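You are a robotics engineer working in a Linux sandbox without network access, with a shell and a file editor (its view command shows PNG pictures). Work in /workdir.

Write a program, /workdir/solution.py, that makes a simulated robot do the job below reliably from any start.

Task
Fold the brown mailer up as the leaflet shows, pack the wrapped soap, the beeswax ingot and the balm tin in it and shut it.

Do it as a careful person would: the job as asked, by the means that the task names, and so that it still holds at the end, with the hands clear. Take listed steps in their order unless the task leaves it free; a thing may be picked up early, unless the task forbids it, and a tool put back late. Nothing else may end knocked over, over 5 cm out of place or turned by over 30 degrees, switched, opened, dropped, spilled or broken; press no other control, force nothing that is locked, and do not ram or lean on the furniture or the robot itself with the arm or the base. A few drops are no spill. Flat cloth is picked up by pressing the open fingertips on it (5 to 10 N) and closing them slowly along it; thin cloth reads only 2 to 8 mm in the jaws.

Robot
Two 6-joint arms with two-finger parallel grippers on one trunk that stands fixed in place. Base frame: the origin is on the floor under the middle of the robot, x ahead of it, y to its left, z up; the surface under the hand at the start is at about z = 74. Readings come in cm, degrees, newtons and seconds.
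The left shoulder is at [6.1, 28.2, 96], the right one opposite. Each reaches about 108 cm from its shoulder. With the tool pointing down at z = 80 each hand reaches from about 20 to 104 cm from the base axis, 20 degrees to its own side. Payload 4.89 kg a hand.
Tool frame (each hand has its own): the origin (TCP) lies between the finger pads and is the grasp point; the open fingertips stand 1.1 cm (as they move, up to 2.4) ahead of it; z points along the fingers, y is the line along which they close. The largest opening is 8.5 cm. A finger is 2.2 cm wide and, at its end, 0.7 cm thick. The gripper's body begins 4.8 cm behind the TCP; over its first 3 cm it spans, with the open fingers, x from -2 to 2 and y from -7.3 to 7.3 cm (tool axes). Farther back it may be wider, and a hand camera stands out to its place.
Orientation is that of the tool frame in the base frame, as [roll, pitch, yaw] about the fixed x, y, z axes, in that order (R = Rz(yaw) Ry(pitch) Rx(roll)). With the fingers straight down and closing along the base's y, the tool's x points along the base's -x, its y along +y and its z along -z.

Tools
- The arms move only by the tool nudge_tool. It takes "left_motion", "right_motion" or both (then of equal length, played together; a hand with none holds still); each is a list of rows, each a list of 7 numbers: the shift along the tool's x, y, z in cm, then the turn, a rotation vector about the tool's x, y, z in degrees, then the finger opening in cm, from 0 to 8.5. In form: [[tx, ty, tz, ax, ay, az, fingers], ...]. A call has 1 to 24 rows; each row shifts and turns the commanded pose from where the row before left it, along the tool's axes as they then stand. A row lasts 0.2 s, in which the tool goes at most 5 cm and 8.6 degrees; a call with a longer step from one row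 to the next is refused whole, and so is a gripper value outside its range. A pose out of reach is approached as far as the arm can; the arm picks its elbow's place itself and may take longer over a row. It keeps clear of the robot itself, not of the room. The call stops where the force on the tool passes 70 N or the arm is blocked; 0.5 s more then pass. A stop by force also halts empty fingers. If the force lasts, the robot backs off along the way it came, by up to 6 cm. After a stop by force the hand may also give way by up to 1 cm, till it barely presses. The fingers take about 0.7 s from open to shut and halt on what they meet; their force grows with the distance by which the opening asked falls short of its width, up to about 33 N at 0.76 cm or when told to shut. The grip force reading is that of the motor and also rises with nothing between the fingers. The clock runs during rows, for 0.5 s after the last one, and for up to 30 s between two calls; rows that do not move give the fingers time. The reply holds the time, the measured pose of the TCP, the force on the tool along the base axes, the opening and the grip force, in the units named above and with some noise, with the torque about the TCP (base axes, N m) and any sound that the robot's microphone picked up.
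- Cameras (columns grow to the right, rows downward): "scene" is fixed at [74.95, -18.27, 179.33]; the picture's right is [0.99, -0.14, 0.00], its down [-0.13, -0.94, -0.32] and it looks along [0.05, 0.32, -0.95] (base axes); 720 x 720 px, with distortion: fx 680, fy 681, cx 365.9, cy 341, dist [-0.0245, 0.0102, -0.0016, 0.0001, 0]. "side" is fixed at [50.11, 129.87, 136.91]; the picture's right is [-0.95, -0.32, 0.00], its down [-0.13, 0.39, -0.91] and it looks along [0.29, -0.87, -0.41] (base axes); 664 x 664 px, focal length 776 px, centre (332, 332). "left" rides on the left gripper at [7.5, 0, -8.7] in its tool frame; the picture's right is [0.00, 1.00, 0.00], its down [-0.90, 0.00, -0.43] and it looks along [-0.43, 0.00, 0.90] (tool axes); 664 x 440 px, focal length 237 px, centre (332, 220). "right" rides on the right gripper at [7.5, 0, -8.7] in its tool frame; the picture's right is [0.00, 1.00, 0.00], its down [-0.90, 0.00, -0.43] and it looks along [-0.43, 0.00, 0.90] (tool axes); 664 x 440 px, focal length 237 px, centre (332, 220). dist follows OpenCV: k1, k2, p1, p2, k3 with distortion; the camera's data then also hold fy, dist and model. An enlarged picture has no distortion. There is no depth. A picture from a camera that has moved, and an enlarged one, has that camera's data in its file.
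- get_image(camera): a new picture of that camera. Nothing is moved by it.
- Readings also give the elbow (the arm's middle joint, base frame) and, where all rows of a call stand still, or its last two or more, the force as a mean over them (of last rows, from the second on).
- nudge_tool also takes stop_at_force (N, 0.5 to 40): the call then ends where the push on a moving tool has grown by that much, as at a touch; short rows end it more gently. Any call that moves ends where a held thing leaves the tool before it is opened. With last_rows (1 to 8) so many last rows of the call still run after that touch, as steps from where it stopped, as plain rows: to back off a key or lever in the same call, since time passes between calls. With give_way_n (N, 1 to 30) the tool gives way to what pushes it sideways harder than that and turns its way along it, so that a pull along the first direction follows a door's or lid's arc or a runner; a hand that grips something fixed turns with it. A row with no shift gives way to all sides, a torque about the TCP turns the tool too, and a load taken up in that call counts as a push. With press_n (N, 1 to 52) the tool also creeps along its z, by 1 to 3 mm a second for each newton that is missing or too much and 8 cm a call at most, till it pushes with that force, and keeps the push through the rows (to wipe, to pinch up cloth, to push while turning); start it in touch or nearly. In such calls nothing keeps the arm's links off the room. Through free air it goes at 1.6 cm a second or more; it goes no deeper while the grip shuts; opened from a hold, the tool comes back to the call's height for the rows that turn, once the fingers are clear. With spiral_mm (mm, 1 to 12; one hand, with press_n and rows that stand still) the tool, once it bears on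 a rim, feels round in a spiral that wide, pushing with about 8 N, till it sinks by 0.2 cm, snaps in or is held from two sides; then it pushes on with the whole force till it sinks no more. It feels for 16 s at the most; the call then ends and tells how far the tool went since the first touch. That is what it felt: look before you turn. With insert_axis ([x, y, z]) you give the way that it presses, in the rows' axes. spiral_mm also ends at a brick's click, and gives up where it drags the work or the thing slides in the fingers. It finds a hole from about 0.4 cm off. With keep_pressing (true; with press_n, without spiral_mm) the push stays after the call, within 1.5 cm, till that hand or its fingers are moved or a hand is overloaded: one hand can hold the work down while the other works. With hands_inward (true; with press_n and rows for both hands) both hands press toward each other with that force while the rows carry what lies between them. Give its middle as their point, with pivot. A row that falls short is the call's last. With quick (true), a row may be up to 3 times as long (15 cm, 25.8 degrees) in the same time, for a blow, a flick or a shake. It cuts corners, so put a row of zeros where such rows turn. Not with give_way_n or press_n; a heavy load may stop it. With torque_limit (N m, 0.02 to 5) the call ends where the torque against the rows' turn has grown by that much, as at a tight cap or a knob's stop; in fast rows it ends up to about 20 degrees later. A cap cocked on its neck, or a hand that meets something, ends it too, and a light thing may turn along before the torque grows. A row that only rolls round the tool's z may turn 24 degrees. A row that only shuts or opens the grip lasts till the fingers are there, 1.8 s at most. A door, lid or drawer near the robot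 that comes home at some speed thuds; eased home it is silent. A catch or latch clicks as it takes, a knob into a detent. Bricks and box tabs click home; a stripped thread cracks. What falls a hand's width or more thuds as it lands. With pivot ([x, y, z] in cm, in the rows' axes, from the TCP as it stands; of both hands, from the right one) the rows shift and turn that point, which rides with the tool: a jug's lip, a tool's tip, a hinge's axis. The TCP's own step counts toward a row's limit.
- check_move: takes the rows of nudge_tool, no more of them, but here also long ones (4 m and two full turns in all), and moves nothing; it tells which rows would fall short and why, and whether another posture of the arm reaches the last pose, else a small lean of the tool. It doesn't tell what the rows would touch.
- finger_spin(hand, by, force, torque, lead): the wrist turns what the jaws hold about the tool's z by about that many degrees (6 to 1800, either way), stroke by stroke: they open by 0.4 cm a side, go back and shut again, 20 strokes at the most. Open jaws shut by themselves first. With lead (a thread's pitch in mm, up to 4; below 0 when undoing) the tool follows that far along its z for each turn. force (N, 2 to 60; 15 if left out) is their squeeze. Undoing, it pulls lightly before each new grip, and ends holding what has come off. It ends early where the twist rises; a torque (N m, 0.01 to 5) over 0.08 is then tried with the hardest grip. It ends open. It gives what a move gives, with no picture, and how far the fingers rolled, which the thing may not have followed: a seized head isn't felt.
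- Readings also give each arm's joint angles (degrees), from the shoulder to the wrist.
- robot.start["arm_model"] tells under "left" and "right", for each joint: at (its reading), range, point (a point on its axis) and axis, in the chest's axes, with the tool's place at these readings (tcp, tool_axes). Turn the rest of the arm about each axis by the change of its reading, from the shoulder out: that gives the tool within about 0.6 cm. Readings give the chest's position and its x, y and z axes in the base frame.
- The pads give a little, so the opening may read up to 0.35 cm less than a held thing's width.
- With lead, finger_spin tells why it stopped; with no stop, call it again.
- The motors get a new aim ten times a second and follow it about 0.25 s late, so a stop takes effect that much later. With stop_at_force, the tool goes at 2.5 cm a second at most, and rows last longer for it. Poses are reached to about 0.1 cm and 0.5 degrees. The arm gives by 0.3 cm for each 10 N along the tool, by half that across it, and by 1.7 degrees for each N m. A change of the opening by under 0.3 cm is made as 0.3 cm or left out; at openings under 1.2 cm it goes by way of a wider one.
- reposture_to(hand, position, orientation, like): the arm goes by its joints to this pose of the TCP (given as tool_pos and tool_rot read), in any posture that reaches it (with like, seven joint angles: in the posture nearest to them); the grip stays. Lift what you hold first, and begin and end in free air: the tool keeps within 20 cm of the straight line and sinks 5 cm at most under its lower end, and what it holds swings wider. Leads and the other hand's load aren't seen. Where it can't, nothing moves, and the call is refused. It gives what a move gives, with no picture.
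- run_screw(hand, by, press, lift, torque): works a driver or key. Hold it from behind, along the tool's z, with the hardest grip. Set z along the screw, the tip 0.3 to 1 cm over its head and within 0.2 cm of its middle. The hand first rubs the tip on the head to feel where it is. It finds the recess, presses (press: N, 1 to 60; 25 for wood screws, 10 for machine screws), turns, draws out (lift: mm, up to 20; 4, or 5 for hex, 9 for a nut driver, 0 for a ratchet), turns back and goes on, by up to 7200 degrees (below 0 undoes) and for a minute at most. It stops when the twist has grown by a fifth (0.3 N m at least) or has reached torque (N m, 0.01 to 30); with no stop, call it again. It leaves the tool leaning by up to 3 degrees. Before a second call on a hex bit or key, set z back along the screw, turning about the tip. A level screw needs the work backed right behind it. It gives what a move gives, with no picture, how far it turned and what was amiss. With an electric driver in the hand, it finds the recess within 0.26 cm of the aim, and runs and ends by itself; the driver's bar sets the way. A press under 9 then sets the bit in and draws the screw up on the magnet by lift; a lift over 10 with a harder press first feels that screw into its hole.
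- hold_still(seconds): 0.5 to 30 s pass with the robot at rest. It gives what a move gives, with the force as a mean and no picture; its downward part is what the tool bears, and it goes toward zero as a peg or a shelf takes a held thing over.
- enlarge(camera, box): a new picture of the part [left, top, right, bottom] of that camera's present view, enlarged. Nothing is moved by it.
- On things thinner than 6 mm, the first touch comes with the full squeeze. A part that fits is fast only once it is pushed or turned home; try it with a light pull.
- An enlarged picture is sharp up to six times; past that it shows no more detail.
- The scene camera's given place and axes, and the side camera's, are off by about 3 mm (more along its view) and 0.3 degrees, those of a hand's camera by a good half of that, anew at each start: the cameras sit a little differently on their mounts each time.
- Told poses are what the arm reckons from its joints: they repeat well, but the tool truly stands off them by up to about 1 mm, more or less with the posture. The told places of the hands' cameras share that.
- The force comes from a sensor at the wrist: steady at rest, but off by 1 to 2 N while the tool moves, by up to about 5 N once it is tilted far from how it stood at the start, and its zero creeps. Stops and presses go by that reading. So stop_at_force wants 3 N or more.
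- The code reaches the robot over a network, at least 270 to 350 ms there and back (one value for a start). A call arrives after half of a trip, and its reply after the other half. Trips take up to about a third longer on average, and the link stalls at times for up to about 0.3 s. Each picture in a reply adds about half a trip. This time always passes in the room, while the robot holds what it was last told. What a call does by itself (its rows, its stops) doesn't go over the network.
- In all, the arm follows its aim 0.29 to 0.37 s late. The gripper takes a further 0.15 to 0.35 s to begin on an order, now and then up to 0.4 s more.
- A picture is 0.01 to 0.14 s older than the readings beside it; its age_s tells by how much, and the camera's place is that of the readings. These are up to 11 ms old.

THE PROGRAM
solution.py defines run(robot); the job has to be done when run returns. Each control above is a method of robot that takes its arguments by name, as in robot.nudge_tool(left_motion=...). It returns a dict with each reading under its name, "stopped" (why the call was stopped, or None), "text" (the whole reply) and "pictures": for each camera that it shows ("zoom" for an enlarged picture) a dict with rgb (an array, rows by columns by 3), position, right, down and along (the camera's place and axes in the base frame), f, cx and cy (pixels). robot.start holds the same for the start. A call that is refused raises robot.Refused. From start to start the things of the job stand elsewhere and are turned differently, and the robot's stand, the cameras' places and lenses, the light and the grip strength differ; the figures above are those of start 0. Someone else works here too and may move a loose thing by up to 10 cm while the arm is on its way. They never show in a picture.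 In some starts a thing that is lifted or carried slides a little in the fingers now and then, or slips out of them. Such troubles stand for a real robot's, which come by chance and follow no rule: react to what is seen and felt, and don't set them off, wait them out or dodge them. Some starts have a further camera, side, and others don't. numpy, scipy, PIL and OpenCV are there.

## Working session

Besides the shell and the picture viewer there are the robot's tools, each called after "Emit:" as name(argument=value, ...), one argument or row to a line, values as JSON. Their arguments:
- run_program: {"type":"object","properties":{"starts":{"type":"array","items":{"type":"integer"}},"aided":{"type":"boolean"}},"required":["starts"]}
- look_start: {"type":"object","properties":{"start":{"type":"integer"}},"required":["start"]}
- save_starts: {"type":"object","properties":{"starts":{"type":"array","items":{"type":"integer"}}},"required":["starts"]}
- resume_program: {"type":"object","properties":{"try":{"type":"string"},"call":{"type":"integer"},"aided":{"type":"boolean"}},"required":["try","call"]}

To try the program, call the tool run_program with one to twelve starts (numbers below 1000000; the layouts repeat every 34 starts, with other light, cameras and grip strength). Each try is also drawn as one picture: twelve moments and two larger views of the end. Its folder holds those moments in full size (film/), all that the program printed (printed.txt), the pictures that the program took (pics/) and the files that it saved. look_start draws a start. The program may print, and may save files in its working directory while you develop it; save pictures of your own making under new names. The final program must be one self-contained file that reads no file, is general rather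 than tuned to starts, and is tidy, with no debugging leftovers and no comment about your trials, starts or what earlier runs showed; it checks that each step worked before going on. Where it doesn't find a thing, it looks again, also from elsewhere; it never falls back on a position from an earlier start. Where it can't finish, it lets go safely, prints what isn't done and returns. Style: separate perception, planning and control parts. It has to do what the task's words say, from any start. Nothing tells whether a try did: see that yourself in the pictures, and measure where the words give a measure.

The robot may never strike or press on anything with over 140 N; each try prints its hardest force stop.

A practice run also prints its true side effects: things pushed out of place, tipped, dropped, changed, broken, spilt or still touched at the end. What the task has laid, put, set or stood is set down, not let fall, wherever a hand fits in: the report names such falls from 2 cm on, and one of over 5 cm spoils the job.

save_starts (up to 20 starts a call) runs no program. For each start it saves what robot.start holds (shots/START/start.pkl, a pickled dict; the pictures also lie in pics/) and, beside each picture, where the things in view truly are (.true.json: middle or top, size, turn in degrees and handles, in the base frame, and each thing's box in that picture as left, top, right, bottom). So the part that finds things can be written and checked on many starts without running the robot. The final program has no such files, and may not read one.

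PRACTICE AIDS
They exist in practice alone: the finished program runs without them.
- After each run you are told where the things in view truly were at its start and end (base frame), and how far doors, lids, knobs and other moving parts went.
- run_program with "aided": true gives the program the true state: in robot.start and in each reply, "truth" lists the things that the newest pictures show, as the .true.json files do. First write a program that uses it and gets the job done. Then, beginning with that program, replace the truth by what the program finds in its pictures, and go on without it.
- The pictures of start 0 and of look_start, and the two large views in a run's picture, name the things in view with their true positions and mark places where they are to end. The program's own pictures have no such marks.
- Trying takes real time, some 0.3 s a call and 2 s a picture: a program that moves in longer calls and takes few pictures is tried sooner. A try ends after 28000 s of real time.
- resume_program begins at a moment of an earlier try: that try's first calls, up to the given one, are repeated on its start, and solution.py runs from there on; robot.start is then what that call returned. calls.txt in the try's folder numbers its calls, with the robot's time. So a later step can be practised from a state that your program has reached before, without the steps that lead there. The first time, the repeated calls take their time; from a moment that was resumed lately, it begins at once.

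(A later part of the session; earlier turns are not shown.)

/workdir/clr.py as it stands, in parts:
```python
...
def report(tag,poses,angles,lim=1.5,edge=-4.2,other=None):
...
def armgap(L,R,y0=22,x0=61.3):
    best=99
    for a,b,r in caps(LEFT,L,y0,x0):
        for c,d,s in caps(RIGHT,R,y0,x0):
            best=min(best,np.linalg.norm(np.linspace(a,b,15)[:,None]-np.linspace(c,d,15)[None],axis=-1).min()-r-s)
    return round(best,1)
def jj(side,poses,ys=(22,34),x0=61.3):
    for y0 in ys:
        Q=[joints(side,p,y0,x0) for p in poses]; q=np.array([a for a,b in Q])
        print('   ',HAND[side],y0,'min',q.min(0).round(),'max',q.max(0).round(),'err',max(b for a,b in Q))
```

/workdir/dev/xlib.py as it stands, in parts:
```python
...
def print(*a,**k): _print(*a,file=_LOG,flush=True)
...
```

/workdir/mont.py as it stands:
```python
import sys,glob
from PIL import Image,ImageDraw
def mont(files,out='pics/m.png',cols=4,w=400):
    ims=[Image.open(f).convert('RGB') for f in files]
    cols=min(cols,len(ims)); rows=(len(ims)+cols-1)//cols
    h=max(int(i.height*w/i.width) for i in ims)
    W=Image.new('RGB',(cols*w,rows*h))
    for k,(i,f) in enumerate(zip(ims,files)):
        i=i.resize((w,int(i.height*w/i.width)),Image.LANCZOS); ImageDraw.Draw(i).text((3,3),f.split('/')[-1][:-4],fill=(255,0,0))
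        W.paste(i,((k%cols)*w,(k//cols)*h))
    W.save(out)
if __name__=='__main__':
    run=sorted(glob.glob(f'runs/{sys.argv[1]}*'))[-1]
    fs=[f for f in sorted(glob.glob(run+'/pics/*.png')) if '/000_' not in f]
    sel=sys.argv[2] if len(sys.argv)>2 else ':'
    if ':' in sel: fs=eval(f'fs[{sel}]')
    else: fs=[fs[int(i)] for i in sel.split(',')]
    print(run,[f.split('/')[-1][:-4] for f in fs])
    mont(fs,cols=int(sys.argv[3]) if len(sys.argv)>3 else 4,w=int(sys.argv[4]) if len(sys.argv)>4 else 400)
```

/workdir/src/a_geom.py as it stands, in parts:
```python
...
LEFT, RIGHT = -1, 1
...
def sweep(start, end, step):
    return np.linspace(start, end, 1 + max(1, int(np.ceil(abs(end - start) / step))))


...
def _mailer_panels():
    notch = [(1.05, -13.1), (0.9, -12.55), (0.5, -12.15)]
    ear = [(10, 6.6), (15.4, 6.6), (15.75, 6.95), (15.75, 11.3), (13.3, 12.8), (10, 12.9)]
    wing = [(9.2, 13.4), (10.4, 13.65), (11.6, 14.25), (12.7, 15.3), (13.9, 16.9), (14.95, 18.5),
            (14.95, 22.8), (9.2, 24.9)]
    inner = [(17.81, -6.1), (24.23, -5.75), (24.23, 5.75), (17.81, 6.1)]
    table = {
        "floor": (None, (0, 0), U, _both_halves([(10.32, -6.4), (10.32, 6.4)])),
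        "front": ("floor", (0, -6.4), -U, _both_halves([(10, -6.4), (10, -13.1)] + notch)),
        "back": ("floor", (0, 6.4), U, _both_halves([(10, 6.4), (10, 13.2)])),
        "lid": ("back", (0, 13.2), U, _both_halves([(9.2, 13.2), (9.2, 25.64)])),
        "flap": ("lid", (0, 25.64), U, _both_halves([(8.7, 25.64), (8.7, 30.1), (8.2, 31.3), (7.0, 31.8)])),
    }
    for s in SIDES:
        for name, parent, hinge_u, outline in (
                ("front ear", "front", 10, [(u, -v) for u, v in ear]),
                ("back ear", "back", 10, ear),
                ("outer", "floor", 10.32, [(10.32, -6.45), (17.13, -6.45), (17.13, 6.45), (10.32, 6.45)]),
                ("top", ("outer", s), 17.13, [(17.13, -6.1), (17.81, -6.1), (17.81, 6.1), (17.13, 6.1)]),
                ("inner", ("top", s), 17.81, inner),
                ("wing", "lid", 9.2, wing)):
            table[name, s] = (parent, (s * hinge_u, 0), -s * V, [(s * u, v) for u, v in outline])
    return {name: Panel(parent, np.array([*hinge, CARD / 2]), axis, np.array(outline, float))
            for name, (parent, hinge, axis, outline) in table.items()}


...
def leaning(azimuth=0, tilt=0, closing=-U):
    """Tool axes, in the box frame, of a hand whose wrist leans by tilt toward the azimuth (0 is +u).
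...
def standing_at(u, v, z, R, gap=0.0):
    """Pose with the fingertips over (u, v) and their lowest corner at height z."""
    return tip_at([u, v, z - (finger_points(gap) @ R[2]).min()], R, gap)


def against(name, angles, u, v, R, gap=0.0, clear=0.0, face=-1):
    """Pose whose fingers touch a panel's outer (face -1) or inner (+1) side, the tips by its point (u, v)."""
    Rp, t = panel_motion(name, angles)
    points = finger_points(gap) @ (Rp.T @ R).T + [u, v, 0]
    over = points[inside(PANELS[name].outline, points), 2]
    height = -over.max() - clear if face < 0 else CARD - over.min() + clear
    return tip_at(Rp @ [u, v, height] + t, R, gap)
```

```bash
cd /workdir; ./lg 013 38 200 | grep -vE "^(left|right|chest)"
```

```text
/workdir/runs/013_start33
[19] away t=42.2 | l [-20.97 11.52 20.8 ] F[ 0.2 0.5 -0.3] g0.0 p-28 | r [ 2.88 -0.99 5.01] F[0.5 0.9 0.5] g0.0 p41
[20] back done LOOK scene ([61.5, 22.0, 74.1], -92.0, 0) front=-1.4 back=51.0
[21] under front t=46.6 | l [-21.96 -1.97 13.95] F[-0.4 0.9 -0.5] g0.0 p-26 | r [ 3.44 -10.79 -4.41] F[0.5 0.4 0.8] g0.0 p42
[22] to hold t=49.1 | l [-2.92 -0.96 1.67] F[ 0.1 0.1 -0.2] g0.0 p-5
[23] hold t=51.1 | l [-2.94 -0.93 0.32] F[ 0.9 -5. 22.8] g0.0 p-5
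[24] fold front 45 t=54.4 | l [-2.94 -0.92 0.32] F[ 0.6 -5.2 24.2] g0.0 p-5 | r [ 3.46 -11.04 2.95] F[-0.1 -1. -2. ] g0.0 p42
[25] front over LOOK side ([62.1, 21.9, 74.1], -90.0, 0) front=41.0 back=49.9
[26] ease t=57.0 | l [-2.94 -0.9 0.32] F[ 1.2 -5. 23.8] g0.0 p-5 | r [ 3.51 -12.07 -1.09] F[0.5 1.1 1. ] g0.0 p42
[27] front free LOOK side ([62.1, 21.9, 74.1], -90.0, 0) front=18.5 back=49.9
[28] fold front 90 t=61.2 | l [-2.95 -0.87 0.29] F[ 1.4 -4.2 23.4] g0.0 p-5 | r [ 3.44 -7.67 5.47] F[-0. -2.4 -1.6] g0.0 p39
[29] front over LOOK side ([62.1, 21.9, 74.1], -90.0, 0) front=81.3 back=49.9
[30] ease t=63.8 | l [-2.95 -0.87 0.29] F[ 1.8 -3.5 23.7] g0.0 p-5 | r [ 3.47 -10.29 3.94] F[1.3 0.2 0.9] g0.0 p41
[31] front free LOOK side ([62.1, 21.9, 74.1], -90.0, 0) front=51.8 back=49.9
[32] fold front 107 t=67.2 | l [-2.95 -0.86 0.29] F[ 1.5 -3.6 23.4] g0.0 p-5 | r [ 3.46 -5.98 5.51] F[ 0.1 -2.8 -0.5] g0.0 p38
[33] front over LOOK side ([62.1, 21.9, 74.1], -90.0, 0) front=97.4 back=49.9
[34] ease t=69.9 | l [-2.95 -0.85 0.29] F[ 1.3 -3.6 23.5] g0.0 p-5 | r [ 3.51 -9. 4.88] F[1.1 0. 1. ] g0.0 p40
[35] front free LOOK side ([62.1, 21.9, 74.1], -90.0, 0) front=67.2 back=49.9
[36] hold_still clock: 91.1
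[37] 20 s later LOOK side ([62.2, 21.9, 74.1], -90.0, 0) front=66.9 back=49.9
[38] t=94.0 | l [-17.01 -2.98 12.02] F[ 0.4 0.2 -0.4] g0.0 p-21 | r [ 17.46 -11.03 16.81] F[0.6 0.7 1.1] g0.0 p28
[39] end LOOK scene ([62.4, 21.9, 74.2], -89.0, 0) front=50.4
/workdir/runs/013_start5
[19] away t=43.0 | l [-21.01 11.52 20.78] F[-0.4 1.4 0.7] g0.0 p-29 | r [ 2.89 -0.95 5. ] F[ 0. 0.4 -1.4] g0.0 p41
[20] back done LOOK scene ([61.6, 22.0, 74.1], -90.0, 0) front=-1.5 back=51.0
[21] under front t=47.6 | l [-22.01 -2. 13.94] F[-0.1 1. 0.1] g0.0 p-26 | r [ 3.45 -10.78 -4.4 ] F[ 0.7 -0.5 -1.3] g0.0 p41
[22] to hold t=50.2 | l [-2.98 -0.97 1.68] F[-0.3 0.5 0.5] g0.0 p-5
[23] hold t=52.2 | l [-3. -0.96 0.27] F[ 0.6 -4.8 23.7] g0.0 p-5
[24] fold front 45 t=56.5 | l [-3. -0.96 0.27] F[ 0.4 -4.2 23.9] g0.0 p-5 | r [ 3.48 -11.03 3. ] F[ 2.3 -2.3 -4.4] g0.0 p41
[25] front over LOOK side ([62.1, 22.0, 74.1], -89.0, 0) front=41.2 back=50.1
[26] ease t=59.3 | l [-2.99 -0.95 0.27] F[ 0.3 -4.7 24.1] g0.0 p-5 | r [ 3.46 -12. -1.09] F[ 0.3 0.1 -0.5] g0.0 p42
[27] front free LOOK side ([62.1, 22.0, 74.1], -89.0, 0) front=19.6 back=50.1
[28] fold front 90 t=63.6 | l [-3.01 -0.88 0.28] F[ 0.9 -3.3 23.6] g0.0 p-5 | r [ 3.43 -7.63 5.31] F[ 0.8 -3.4 -5.2] g0.0 p38
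[29] front over LOOK side ([62.2, 22.0, 74.1], -89.0, 0) front=81.2 back=50.1
[30] ease t=66.3 | l [-3.02 -0.88 0.28] F[ 0.8 -2.7 23.9] g0.0 p-5 | r [ 3.5 -10.24 3.85] F[ 0.6 0.1 -1.6] g0.0 p40
[31] front free LOOK side ([62.2, 22.0, 74.1], -89.0, 0) front=51.0 back=50.1
[32] fold front 107 t=69.8 | l [-3.01 -0.87 0.28] F[ 0.6 -2.7 23.6] g0.0 p-5 | r [ 3.5 -5.91 5.48] F[-0.4 -3.5 -2.8] g0.0 p37
[33] front over LOOK side ([62.2, 22.0, 74.1], -89.0, 0) front=97.8 back=50.1
[34] ease t=72.6 | l [-3.02 -0.86 0.28] F[ 0.7 -2.4 23.5] g0.0 p-5 | r [ 3.47 -9.02 4.84] F[ 0.9 -0.5 -0.6] g0.0 p39
[35] front free LOOK side ([62.2, 22.0, 74.1], -89.0, 0) front=66.8 back=50.1
[36] hold_still clock: 93.9
[37] 20 s later LOOK side ([62.2, 22.0, 74.1], -89.0, 0) front=66.6 back=50.0
[38] t=96.8 | l [-17.03 -2.95 11.97] F[0.4 0.7 0.3] g0.0 p-21 | r [ 17.49 -10.97 16.81] F[ 0.9 0.1 -1. ] g0.0 p26
[39] end LOOK scene ([62.4, 21.9, 74.1], -88.0, 0) front=50.8
```

```bash
cd /workdir; ./lg 013_start33 100 200 | sed -n 8,19p; python3 mont.py 013_start33 3,4,11,13 4 400
```

```text
[7] to seesaw t=20.5 | l [-11.99 27.74 2.38] F[0.1 0.9 0.2] g0.0 p-18 | r [ 2.96 -10.84 1.66] F[0.8 1.1 0.4] g0.0 p41
[8] seesaw t=23.1 | r [ 2.95 -10.81 -0.86] F[-0.3 0.6 1.8] g0.0 p41
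[9] under t=24.8 | l [-6.95 27.68 2.39] F[-0.3 0.5 -0.8] g0.0 p-14
[10] seesaw LOOK side ([61.4, 22.0, 74.9], -90.0, 10) front=-2.2 back=-0.9
[11] let down t=27.4 | r [ 2.96 -10.82 1.41] F[ 0.5 -0.1 0. ] g0.0 p41
[12] to hold t=29.5 | r [ 3.02 -1.02 2.41] F[0.6 0.5 1.5] g0.0 p41
[13] hold t=31.5 | r [ 2.98 -0.96 0.92] F[ 5.7 -0.8 16.2] g0.0 p41
[14] held LOOK scene ([61.5, 22.0, 74.1], -91.0, 0) front=-1.6 lid=6.4 back=8.8
[15] fold back t=37.1 | l [-6.94 -2.85 19.36] F[-0.4 1.6 -0.1] g0.0 p-22 | r [ 2.94 -0.82 0.89] F[ 4.7 1.7 17.6] g0.0 p41
[16] back over LOOK side ([61.6, 21.9, 74.1], -92.0, 0) back=114.0 front=-1.4 flap=1.8 lid=7.9
[17] ease t=40.0 | l [-6.92 11.55 20.78] F[-0.7 0.7 -0.1] g0.0 p-18 | r [ 2.93 -0.82 0.89] F[ 4. 0.9 17.8] g0.0 p41
[18] back free LOOK side ([61.6, 21.9, 74.1], -92.0, 0) front=-1.4 flap=1.8 back=78.9 lid=3.4
runs/013_start33 ['021_zoom', '023_zoom', '045_zoom', '050_scene']
```

View /workdir/pics/m.png

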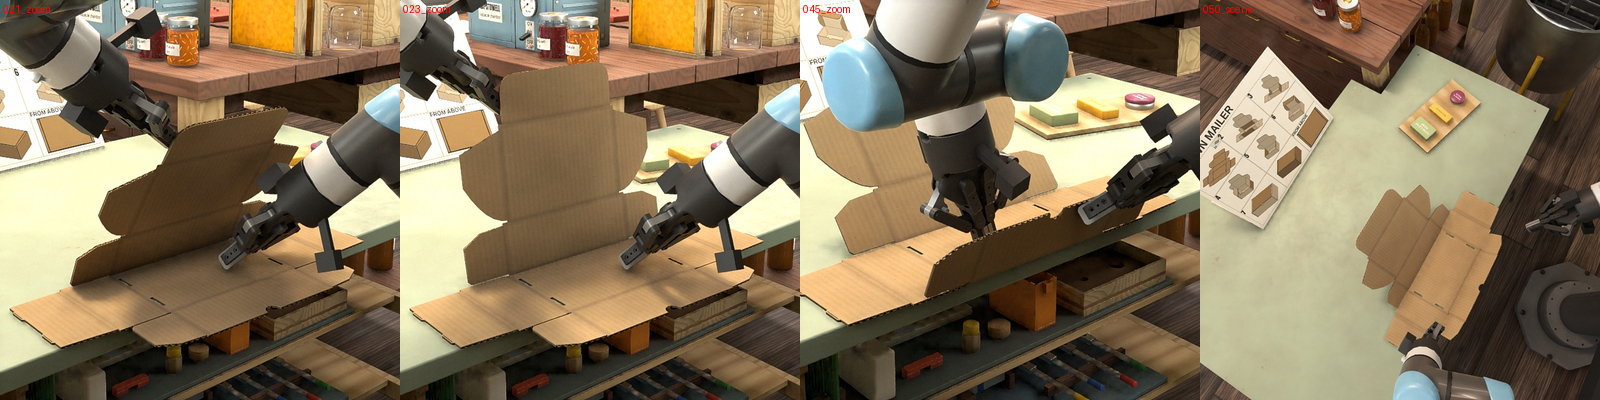

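```bash
cd /workdir; cat > /tmp/t.py <<'EOF'
exec(open('/workdir/clr.py').read())
A=[{'back':a,'lid':9} for a in sweep(10,160,10)]
H=standing_at(21,0.9,.3,leaning(0,15,-V),7.5)
report('hold back',[H]*len(A),A); jj(RIGHT,[H])
R=leaning(180,50,-V)
P=[against('flap',a,-7.0,27.7,R) for a in A]
report('fold back',P,A,other=H); jj(LEFT,P[::5]); print(armgap(P[-1],H))
A=[{'back':89,'front':a} for a in sweep(0,160,10)]
for az,t,u,v in ((180,40,-7.5,2),(-175,40,-7.5,2),(-175,35,-7.5,2),(180,45,-7.5,2),(-170,40,-7,2.5)):
    H=standing_at(u,v,.3,leaning(az,t))
    report(f'hold front {az,t,u,v}',[H]*len(A),A)
jj(LEFT,[H])
R=leaning(-40,55)
P=[against('front',a,2.8,-11.6,R) for a in A]
report('fold front',P,A,other=H); jj(RIGHT,P[::4])
for s in (1,-1):
  mir=lambda az: az if s>0 else 180-az
  base={'back':89,'front':89}
  if s<0: base.update({('back ear',1):88,('front ear',1):88})
  H=standing_at(-s*2.5,-1,.3,leaning(mir(180),10))
  for name,sv,az0,az1 in (('back ear',1,5,-35),('front ear',-1,-10,10)):
    angs=sweep(-10,156,10)
    A=[{**base,(name,s):a} for a in angs]
    P=[against((name,s),a,s*14.3,sv*9.0,leaning(mir(np.interp(t,[40,156],[az0,az1])),55)) for a,t in zip(A,angs)]
    report(f'{name} {s}',P,A,other=H); jj(s,P[::4]); base[name,s]=88
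  report('hold',[H],A[-1])
EOF
python3 /tmp/t.py
```

```text
hold back pad-Rinner -0.0@0; pad-table 0.3@0
    right 22 min [ 21.  43.  94. 143.  76. -68.] max [ 21.  43.  94. 143.  76. -68.] err 0.0
    right 34 min [ 30.  50.  79. 137.  77. -59.] max [ 30.  50.  79. 137.  77. -59.] err 0.0
fold back link-flap -0.1@4; pad-flap -0.1@7; pad-lid 1.2@14; link-lid 1.4@0; link-Lwing 1.4@0
    left 22 min [-29.  15.  54.  96.  42.  49.] max [-14.  63. 135. 121.  48.  68.] err 0.0
    left 34 min [-42.  18.  46.  83.  45.  35.] max [-22.  66. 127. 107.  55.  58.] err 0.0
35.9
hold front (180, 40, -7.5, 2) pad-floor -0.1@0; conn-Lwing 0.2@0; pad-table 0.2@0; link-Lfront ear 0.7@16; link-front 0.7@15; body-Lwing 0.9@0; pad-front 1.0@16; pad-Lfront ear 1.2@16; link-floor 1.3@0; body-Lback ear 1.4@0; link-Louter 1.4@0
hold front (-175, 40, -7.5, 2) pad-floor -0.1@0; conn-Lwing 0.2@0; pad-table 0.2@0; link-Lfront ear 0.5@16; link-front 0.5@15; pad-front 0.8@16; pad-Lfront ear 1.0@16; cam-Lfront ear 1.3@8; link-floor 1.3@0; link-Louter 1.4@0; body-Lwing 1.5@0
hold front (-175, 35, -7.5, 2) pad-floor -0.1@0; conn-Lwing 0.0@0; pad-table 0.2@0; link-front 0.5@15; link-Lfront ear 0.6@15; pad-front 0.9@16; pad-Lfront ear 1.1@16; body-Lwing 1.2@0; link-floor 1.5@0
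hold front (180, 45, -7.5, 2) pad-floor -0.1@0; pad-table 0.2@0; link-Lfront ear 0.5@16; link-front 0.7@15; pad-front 1.0@16; conn-Lwing 1.0@0; pad-Lfront ear 1.1@16; link-floor 1.1@0; link-Louter 1.2@0; body-Lwing 1.3@0; body-Lback ear 1.3@0; cam-Lfront ear 1.4@9; link-table 1.4@0
hold front (-170, 40, -7, 2.5) conn-Lwing -0.1@0; pad-floor -0.1@0; pad-table 0.2@0; link-front 0.6@16; cam-Lfront ear 0.6@8; link-Lfront ear 0.7@16; pad-front 1.2@16; link-floor 1.4@0; pad-Lfront ear 1.5@16
    left 22 min [-18.  35. 116. 144.  50. -24.] max [-18.  35. 116. 144.  50. -24.] err 0.0
    left 34 min [-30.  35. 112. 131.  53. -38.] max [-30.  35. 112. 131.  53. -38.] err 0.0
fold front link-front -0.1@2; pad-front -0.1@0; link-Rfront ear 0.2@0; body-Rfront ear 0.9@0; pad-floor 1.4@16
    right 22 min [ 35.  51.  98. 209.  78.  26.] max [ 42.  62. 108. 222.  83.  30.] err 0.0
    right 34 min [ 44.  58.  79. 197.  85.  31.] max [ 50.  67.  89. 208.  90.  34.] err 0.0
back ear 1 cam-Rfront ear -0.1@16; pad-Rback ear -0.1@9; link-Rback ear 0.5@0; pad-back 1.3@17; pad-floor 1.4@17; hand-other 5.6@17
    right 22 min [ 12.  53.  84. 150.  36.  22.] max [ 27.  57.  99. 204.  64.  25.] err 0.0
    right 34 min [ 21.  60.  69. 155.  38.  30.] max [ 36.  64.  83. 195.  72.  37.] err 0.0
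front ear 1 pad-Rfront ear -0.1@10; link-Rfront ear 0.6@0; link-Rback ear 1.1@15; link-front 1.2@17; pad-front 1.4@17
    right 22 min [ 17.  48.  95. 164.  37.  25.] max [ 21.  52. 117. 200.  44.  35.] err 0.0
    right 34 min [ 28.  54.  78. 167.  40.  37.] max [ 30.  60. 102. 199.  51.  49.] err 0.0
hold pad-floor -0.0@0; pad-table 0.3@0; conn-lid 0.9@0
back ear -1 cam-Lfront ear -0.1@16; pad-Lback ear -0.1@9; link-Lback ear 0.5@0; pad-back 1.3@17; pad-floor 1.4@17; hand-other 5.6@17
    left 22 min [-27.  36.  89. 100.  36. -44.] max [-23.  46. 127. 180.  46. -32.] err 0.0
    left 34 min [-38.  36.  80.  88.  35. -62.] max [-34.  50. 124. 155.  51. -46.] err 0.0
front ear -1 pad-Lfront ear -0.1@10; link-Lfront ear 0.6@0; link-Lback ear 1.1@15; link-front 1.2@17; pad-front 1.4@17
    left 22 min [-37.  28. 111. 110.  42. -59.] max [-23.  35. 129. 124.  45. -32.] err 0.0
    left 34 min [-48.  31. 104.  98.  48. -71.] max [-34.  38. 119. 108.  52. -43.] err 0.0
hold pad-floor -0.0@0; pad-table 0.3@0; conn-lid 0.9@0; link-Rfront ear 1.4@0
```

```bash
cd /workdir && ls && ls src runs && cat mk && cat src/a_geom.py
```

```text
clr.py
dev
geo.py
kin.py
lay.py
layouts.json
lg
mk
mont.py
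ortho.py
pics
runs
shots
solution.py
src
start0
runs:
003_start3
004_start33
005_start33
006_start21
006_start30
006_start33
006_start5
007_start21
007_start30
007_start33
007_start5
008_start33
009_start33
010_start33
010_start5
011_start33
011_start5
011_start8
012_start33
012_start5
012_start8
013_start33
013_start5

src:
a_geom.py
b_ctrl.py
e8.py
x_dev.py
y_steps.py
z_run.py
#!/bin/bash
cd /workdir/src; cat a_geom.py b_ctrl.py x_dev.py y_steps.py $1.py z_run.py > ../solution.py; cd ..; python3 -m py_compile solution.py && rm -rf __pycache__
from collections import namedtuple

import cv2
import numpy as np
from scipy import ndimage, optimize
from scipy.spatial.transform import Rotation

# ============================================================================
# Geometry (cm, degrees)
# ============================================================================
# Box frame: origin on the table under the middle of the mailer's floor,
# u to the right, v toward the lid, z up.

U, V, UP = np.eye(3)
LEFT, RIGHT = -1, 1
HAND = {LEFT: "left", RIGHT: "right"}
SIDES = (LEFT, RIGHT)

Pose = namedtuple("Pose", "p R gap")


def sin(deg):
    return np.sin(np.radians(deg))


def cos(deg):
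    return np.cos(np.radians(deg))


def unit(vec):
    vec = np.asarray(vec, float)
    return vec / np.linalg.norm(vec)


def wrap(deg, period=360):
    return (deg + period / 2) % period - period / 2


def rot(axis, deg):
    x, y, z = unit(axis)
    K = np.array([[0, -z, y], [z, 0, -x], [-y, x, 0]])
    return np.eye(3) + sin(deg) * K + (1 - cos(deg)) * K @ K


def turn_between(R0, R1):
    """Rotation vector in degrees, in the axes of R0, that leads to R1."""
    return Rotation.from_matrix(R0.T @ R1).as_rotvec(degrees=True)


def blend(a, b, share):
    turn = Rotation.from_rotvec(share * turn_between(a.R, b.R), degrees=True).as_matrix()
    return Pose(a.p + share * (b.p - a.p), a.R @ turn, a.gap + share * (b.gap - a.gap))


def shifted(pose, by, gap=None):
    return Pose(pose.p + np.asarray(by, float), pose.R, pose.gap if gap is None else gap)


def sweep(start, end, step):
    return np.linspace(start, end, 1 + max(1, int(np.ceil(abs(end - start) / step))))


class Frame:
    """A place and a turn about the vertical."""

    def __init__(self, x, y, z, yaw):
        self.origin, self.yaw, self.R = np.array([x, y, z], float), yaw, rot(UP, yaw)

    def to_world(self, points):
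        return np.asarray(points, float) @ self.R.T + self.origin

    def to_local(self, points):
        return (np.asarray(points, float) - self.origin) @ self.R

    def pose(self, local):
        return Pose(self.to_world(local.p), self.R @ local.R, local.gap)

    def local_pose(self, pose):
        return Pose(self.to_local(pose.p), self.R.T @ pose.R, pose.gap)


def inside(polygon, points):
    """Which of the 2-D points lie in the polygon."""
    x, y = points[:, :1], points[:, 1:2]
    (x0, y0), (x1, y1) = polygon.T, np.roll(polygon, -1, 0).T
    crossing = ((y0 > y) != (y1 > y)) & (x < x0 + (y - y0) * (x1 - x0) / np.where(y1 == y0, 1, y1 - y0))
    return crossing.sum(1) % 2 == 1


def along_outline(corners, spacing, closed=True):
    corners = np.asarray(corners, float)
    ends = np.roll(corners, -1, 0) if closed else corners[1:]
    return np.vstack([np.linspace(a, b, 2 + int(np.linalg.norm(b - a) / spacing)) for a, b in zip(corners, ends)])


# ---------------------------------------------------------------- the mailer

CARD = 0.3
Panel = namedtuple("Panel", "parent hinge axis outline")


def _both_halves(right_half):
    return list(right_half) + [(-u, v) for u, v in reversed(right_half)]


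def _mailer_panels():
    notch = [(1.05, -13.1), (0.9, -12.55), (0.5, -12.15)]
    ear = [(10, 6.6), (15.4, 6.6), (15.75, 6.95), (15.75, 11.3), (13.3, 12.8), (10, 12.9)]
    wing = [(9.2, 13.4), (10.4, 13.65), (11.6, 14.25), (12.7, 15.3), (13.9, 16.9), (14.95, 18.5),
            (14.95, 22.8), (9.2, 24.9)]
    inner = [(17.81, -6.1), (24.23, -5.75), (24.23, 5.75), (17.81, 6.1)]
    table = {
        "floor": (None, (0, 0), U, _both_halves([(10.32, -6.4), (10.32, 6.4)])),
        "front": ("floor", (0, -6.4), -U, _both_halves([(10, -6.4), (10, -13.1)] + notch)),
        "back": ("floor", (0, 6.4), U, _both_halves([(10, 6.4), (10, 13.2)])),
        "lid": ("back", (0, 13.2), U, _both_halves([(9.2, 13.2), (9.2, 25.64)])),
        "flap": ("lid", (0, 25.64), U, _both_halves([(8.7, 25.64), (8.7, 30.1), (8.2, 31.3), (7.0, 31.8)])),
    }
    for s in SIDES:
        for name, parent, hinge_u, outline in (
                ("front ear", "front", 10, [(u, -v) for u, v in ear]),
                ("back ear", "back", 10, ear),
                ("outer", "floor", 10.32, [(10.32, -6.45), (17.13, -6.45), (17.13, 6.45), (10.32, 6.45)]),
                ("top", ("outer", s), 17.13, [(17.13, -6.1), (17.81, -6.1), (17.81, 6.1), (17.13, 6.1)]),
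                ("inner", ("top", s), 17.81, inner),
                ("wing", "lid", 9.2, wing)):
            table[name, s] = (parent, (s * hinge_u, 0), -s * V, [(s * u, v) for u, v in outline])
    return {name: Panel(parent, np.array([*hinge, CARD / 2]), axis, np.array(outline, float))
            for name, (parent, hinge, axis, outline) in table.items()}


PANELS = _mailer_panels()


def panel_motion(name, angles):
    """(R, t) that carries points of the flat blank to where the folded panel has them."""
    panel = PANELS[name]
    if panel.parent is None:
        return np.eye(3), np.zeros(3)
    R, t = panel_motion(panel.parent, angles)
    fold = rot(panel.axis, angles.get(name, 0))
    return R @ fold, t + R @ (panel.hinge - fold @ panel.hinge)


def panel_point(name, angles, u, v, z=CARD / 2):
    R, t = panel_motion(name, angles)
    return R @ [u, v, z] + t


# --------------------------------------------------------------- the gripper

OPEN = 8.5
PAD_HALF_WIDTH, PAD_THICKNESS, PAD_LENGTH = 1.1, 0.6, 3.7


def tip_reach(gap):
    """How far the fingertips stand ahead of the TCP; they swing forward as they close."""
    return np.sqrt(5.749 ** 2 - (gap / 2 - 0.57) ** 2) - 3.3


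def finger_points(gap):
    """Points on the edges of both pads, in tool axes, from midway between the fingertips."""
    edges = [np.linspace((x, s * y, 0), (x, s * y, -PAD_LENGTH), 38)
             for s in SIDES for x in (-PAD_HALF_WIDTH, PAD_HALF_WIDTH) for y in (gap / 2, gap / 2 + PAD_THICKNESS)]
    return np.vstack(edges)


def leaning(azimuth=0, tilt=0, closing=-U):
    """Tool axes, in the box frame, of a hand whose wrist leans by tilt toward the azimuth (0 is +u).

    The fingers close as nearly along `closing` as they can: -U puts the camera on the -v side,
    -V on the +u side and V on the -u side.
    """
    z = -np.array([sin(tilt) * cos(azimuth), sin(tilt) * sin(azimuth), cos(tilt)])
    y = unit(closing - z * (closing @ z))
    return np.column_stack([np.cross(y, z), y, z])


def tip_at(point, R, gap=0.0):
    return Pose(np.asarray(point, float) - R[:, 2] * tip_reach(gap), R, gap)


def tip_of(pose):
    return pose.p + pose.R[:, 2] * tip_reach(pose.gap)


def standing_at(u, v, z, R, gap=0.0):
    """Pose with the fingertips over (u, v) and their lowest corner at height z."""
    return tip_at([u, v, z - (finger_points(gap) @ R[2]).min()], R, gap)


def against(name, angles, u, v, R, gap=0.0, clear=0.0, face=-1):
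    """Pose whose fingers touch a panel's outer (face -1) or inner (+1) side, the tips by its point (u, v)."""
    Rp, t = panel_motion(name, angles)
    points = finger_points(gap) @ (Rp.T @ R).T + [u, v, 0]
    over = points[inside(PANELS[name].outline, points), 2]
    height = -over.max() - clear if face < 0 else CARD - over.min() + clear
    return tip_at(Rp @ [u, v, height] + t, R, gap)
```

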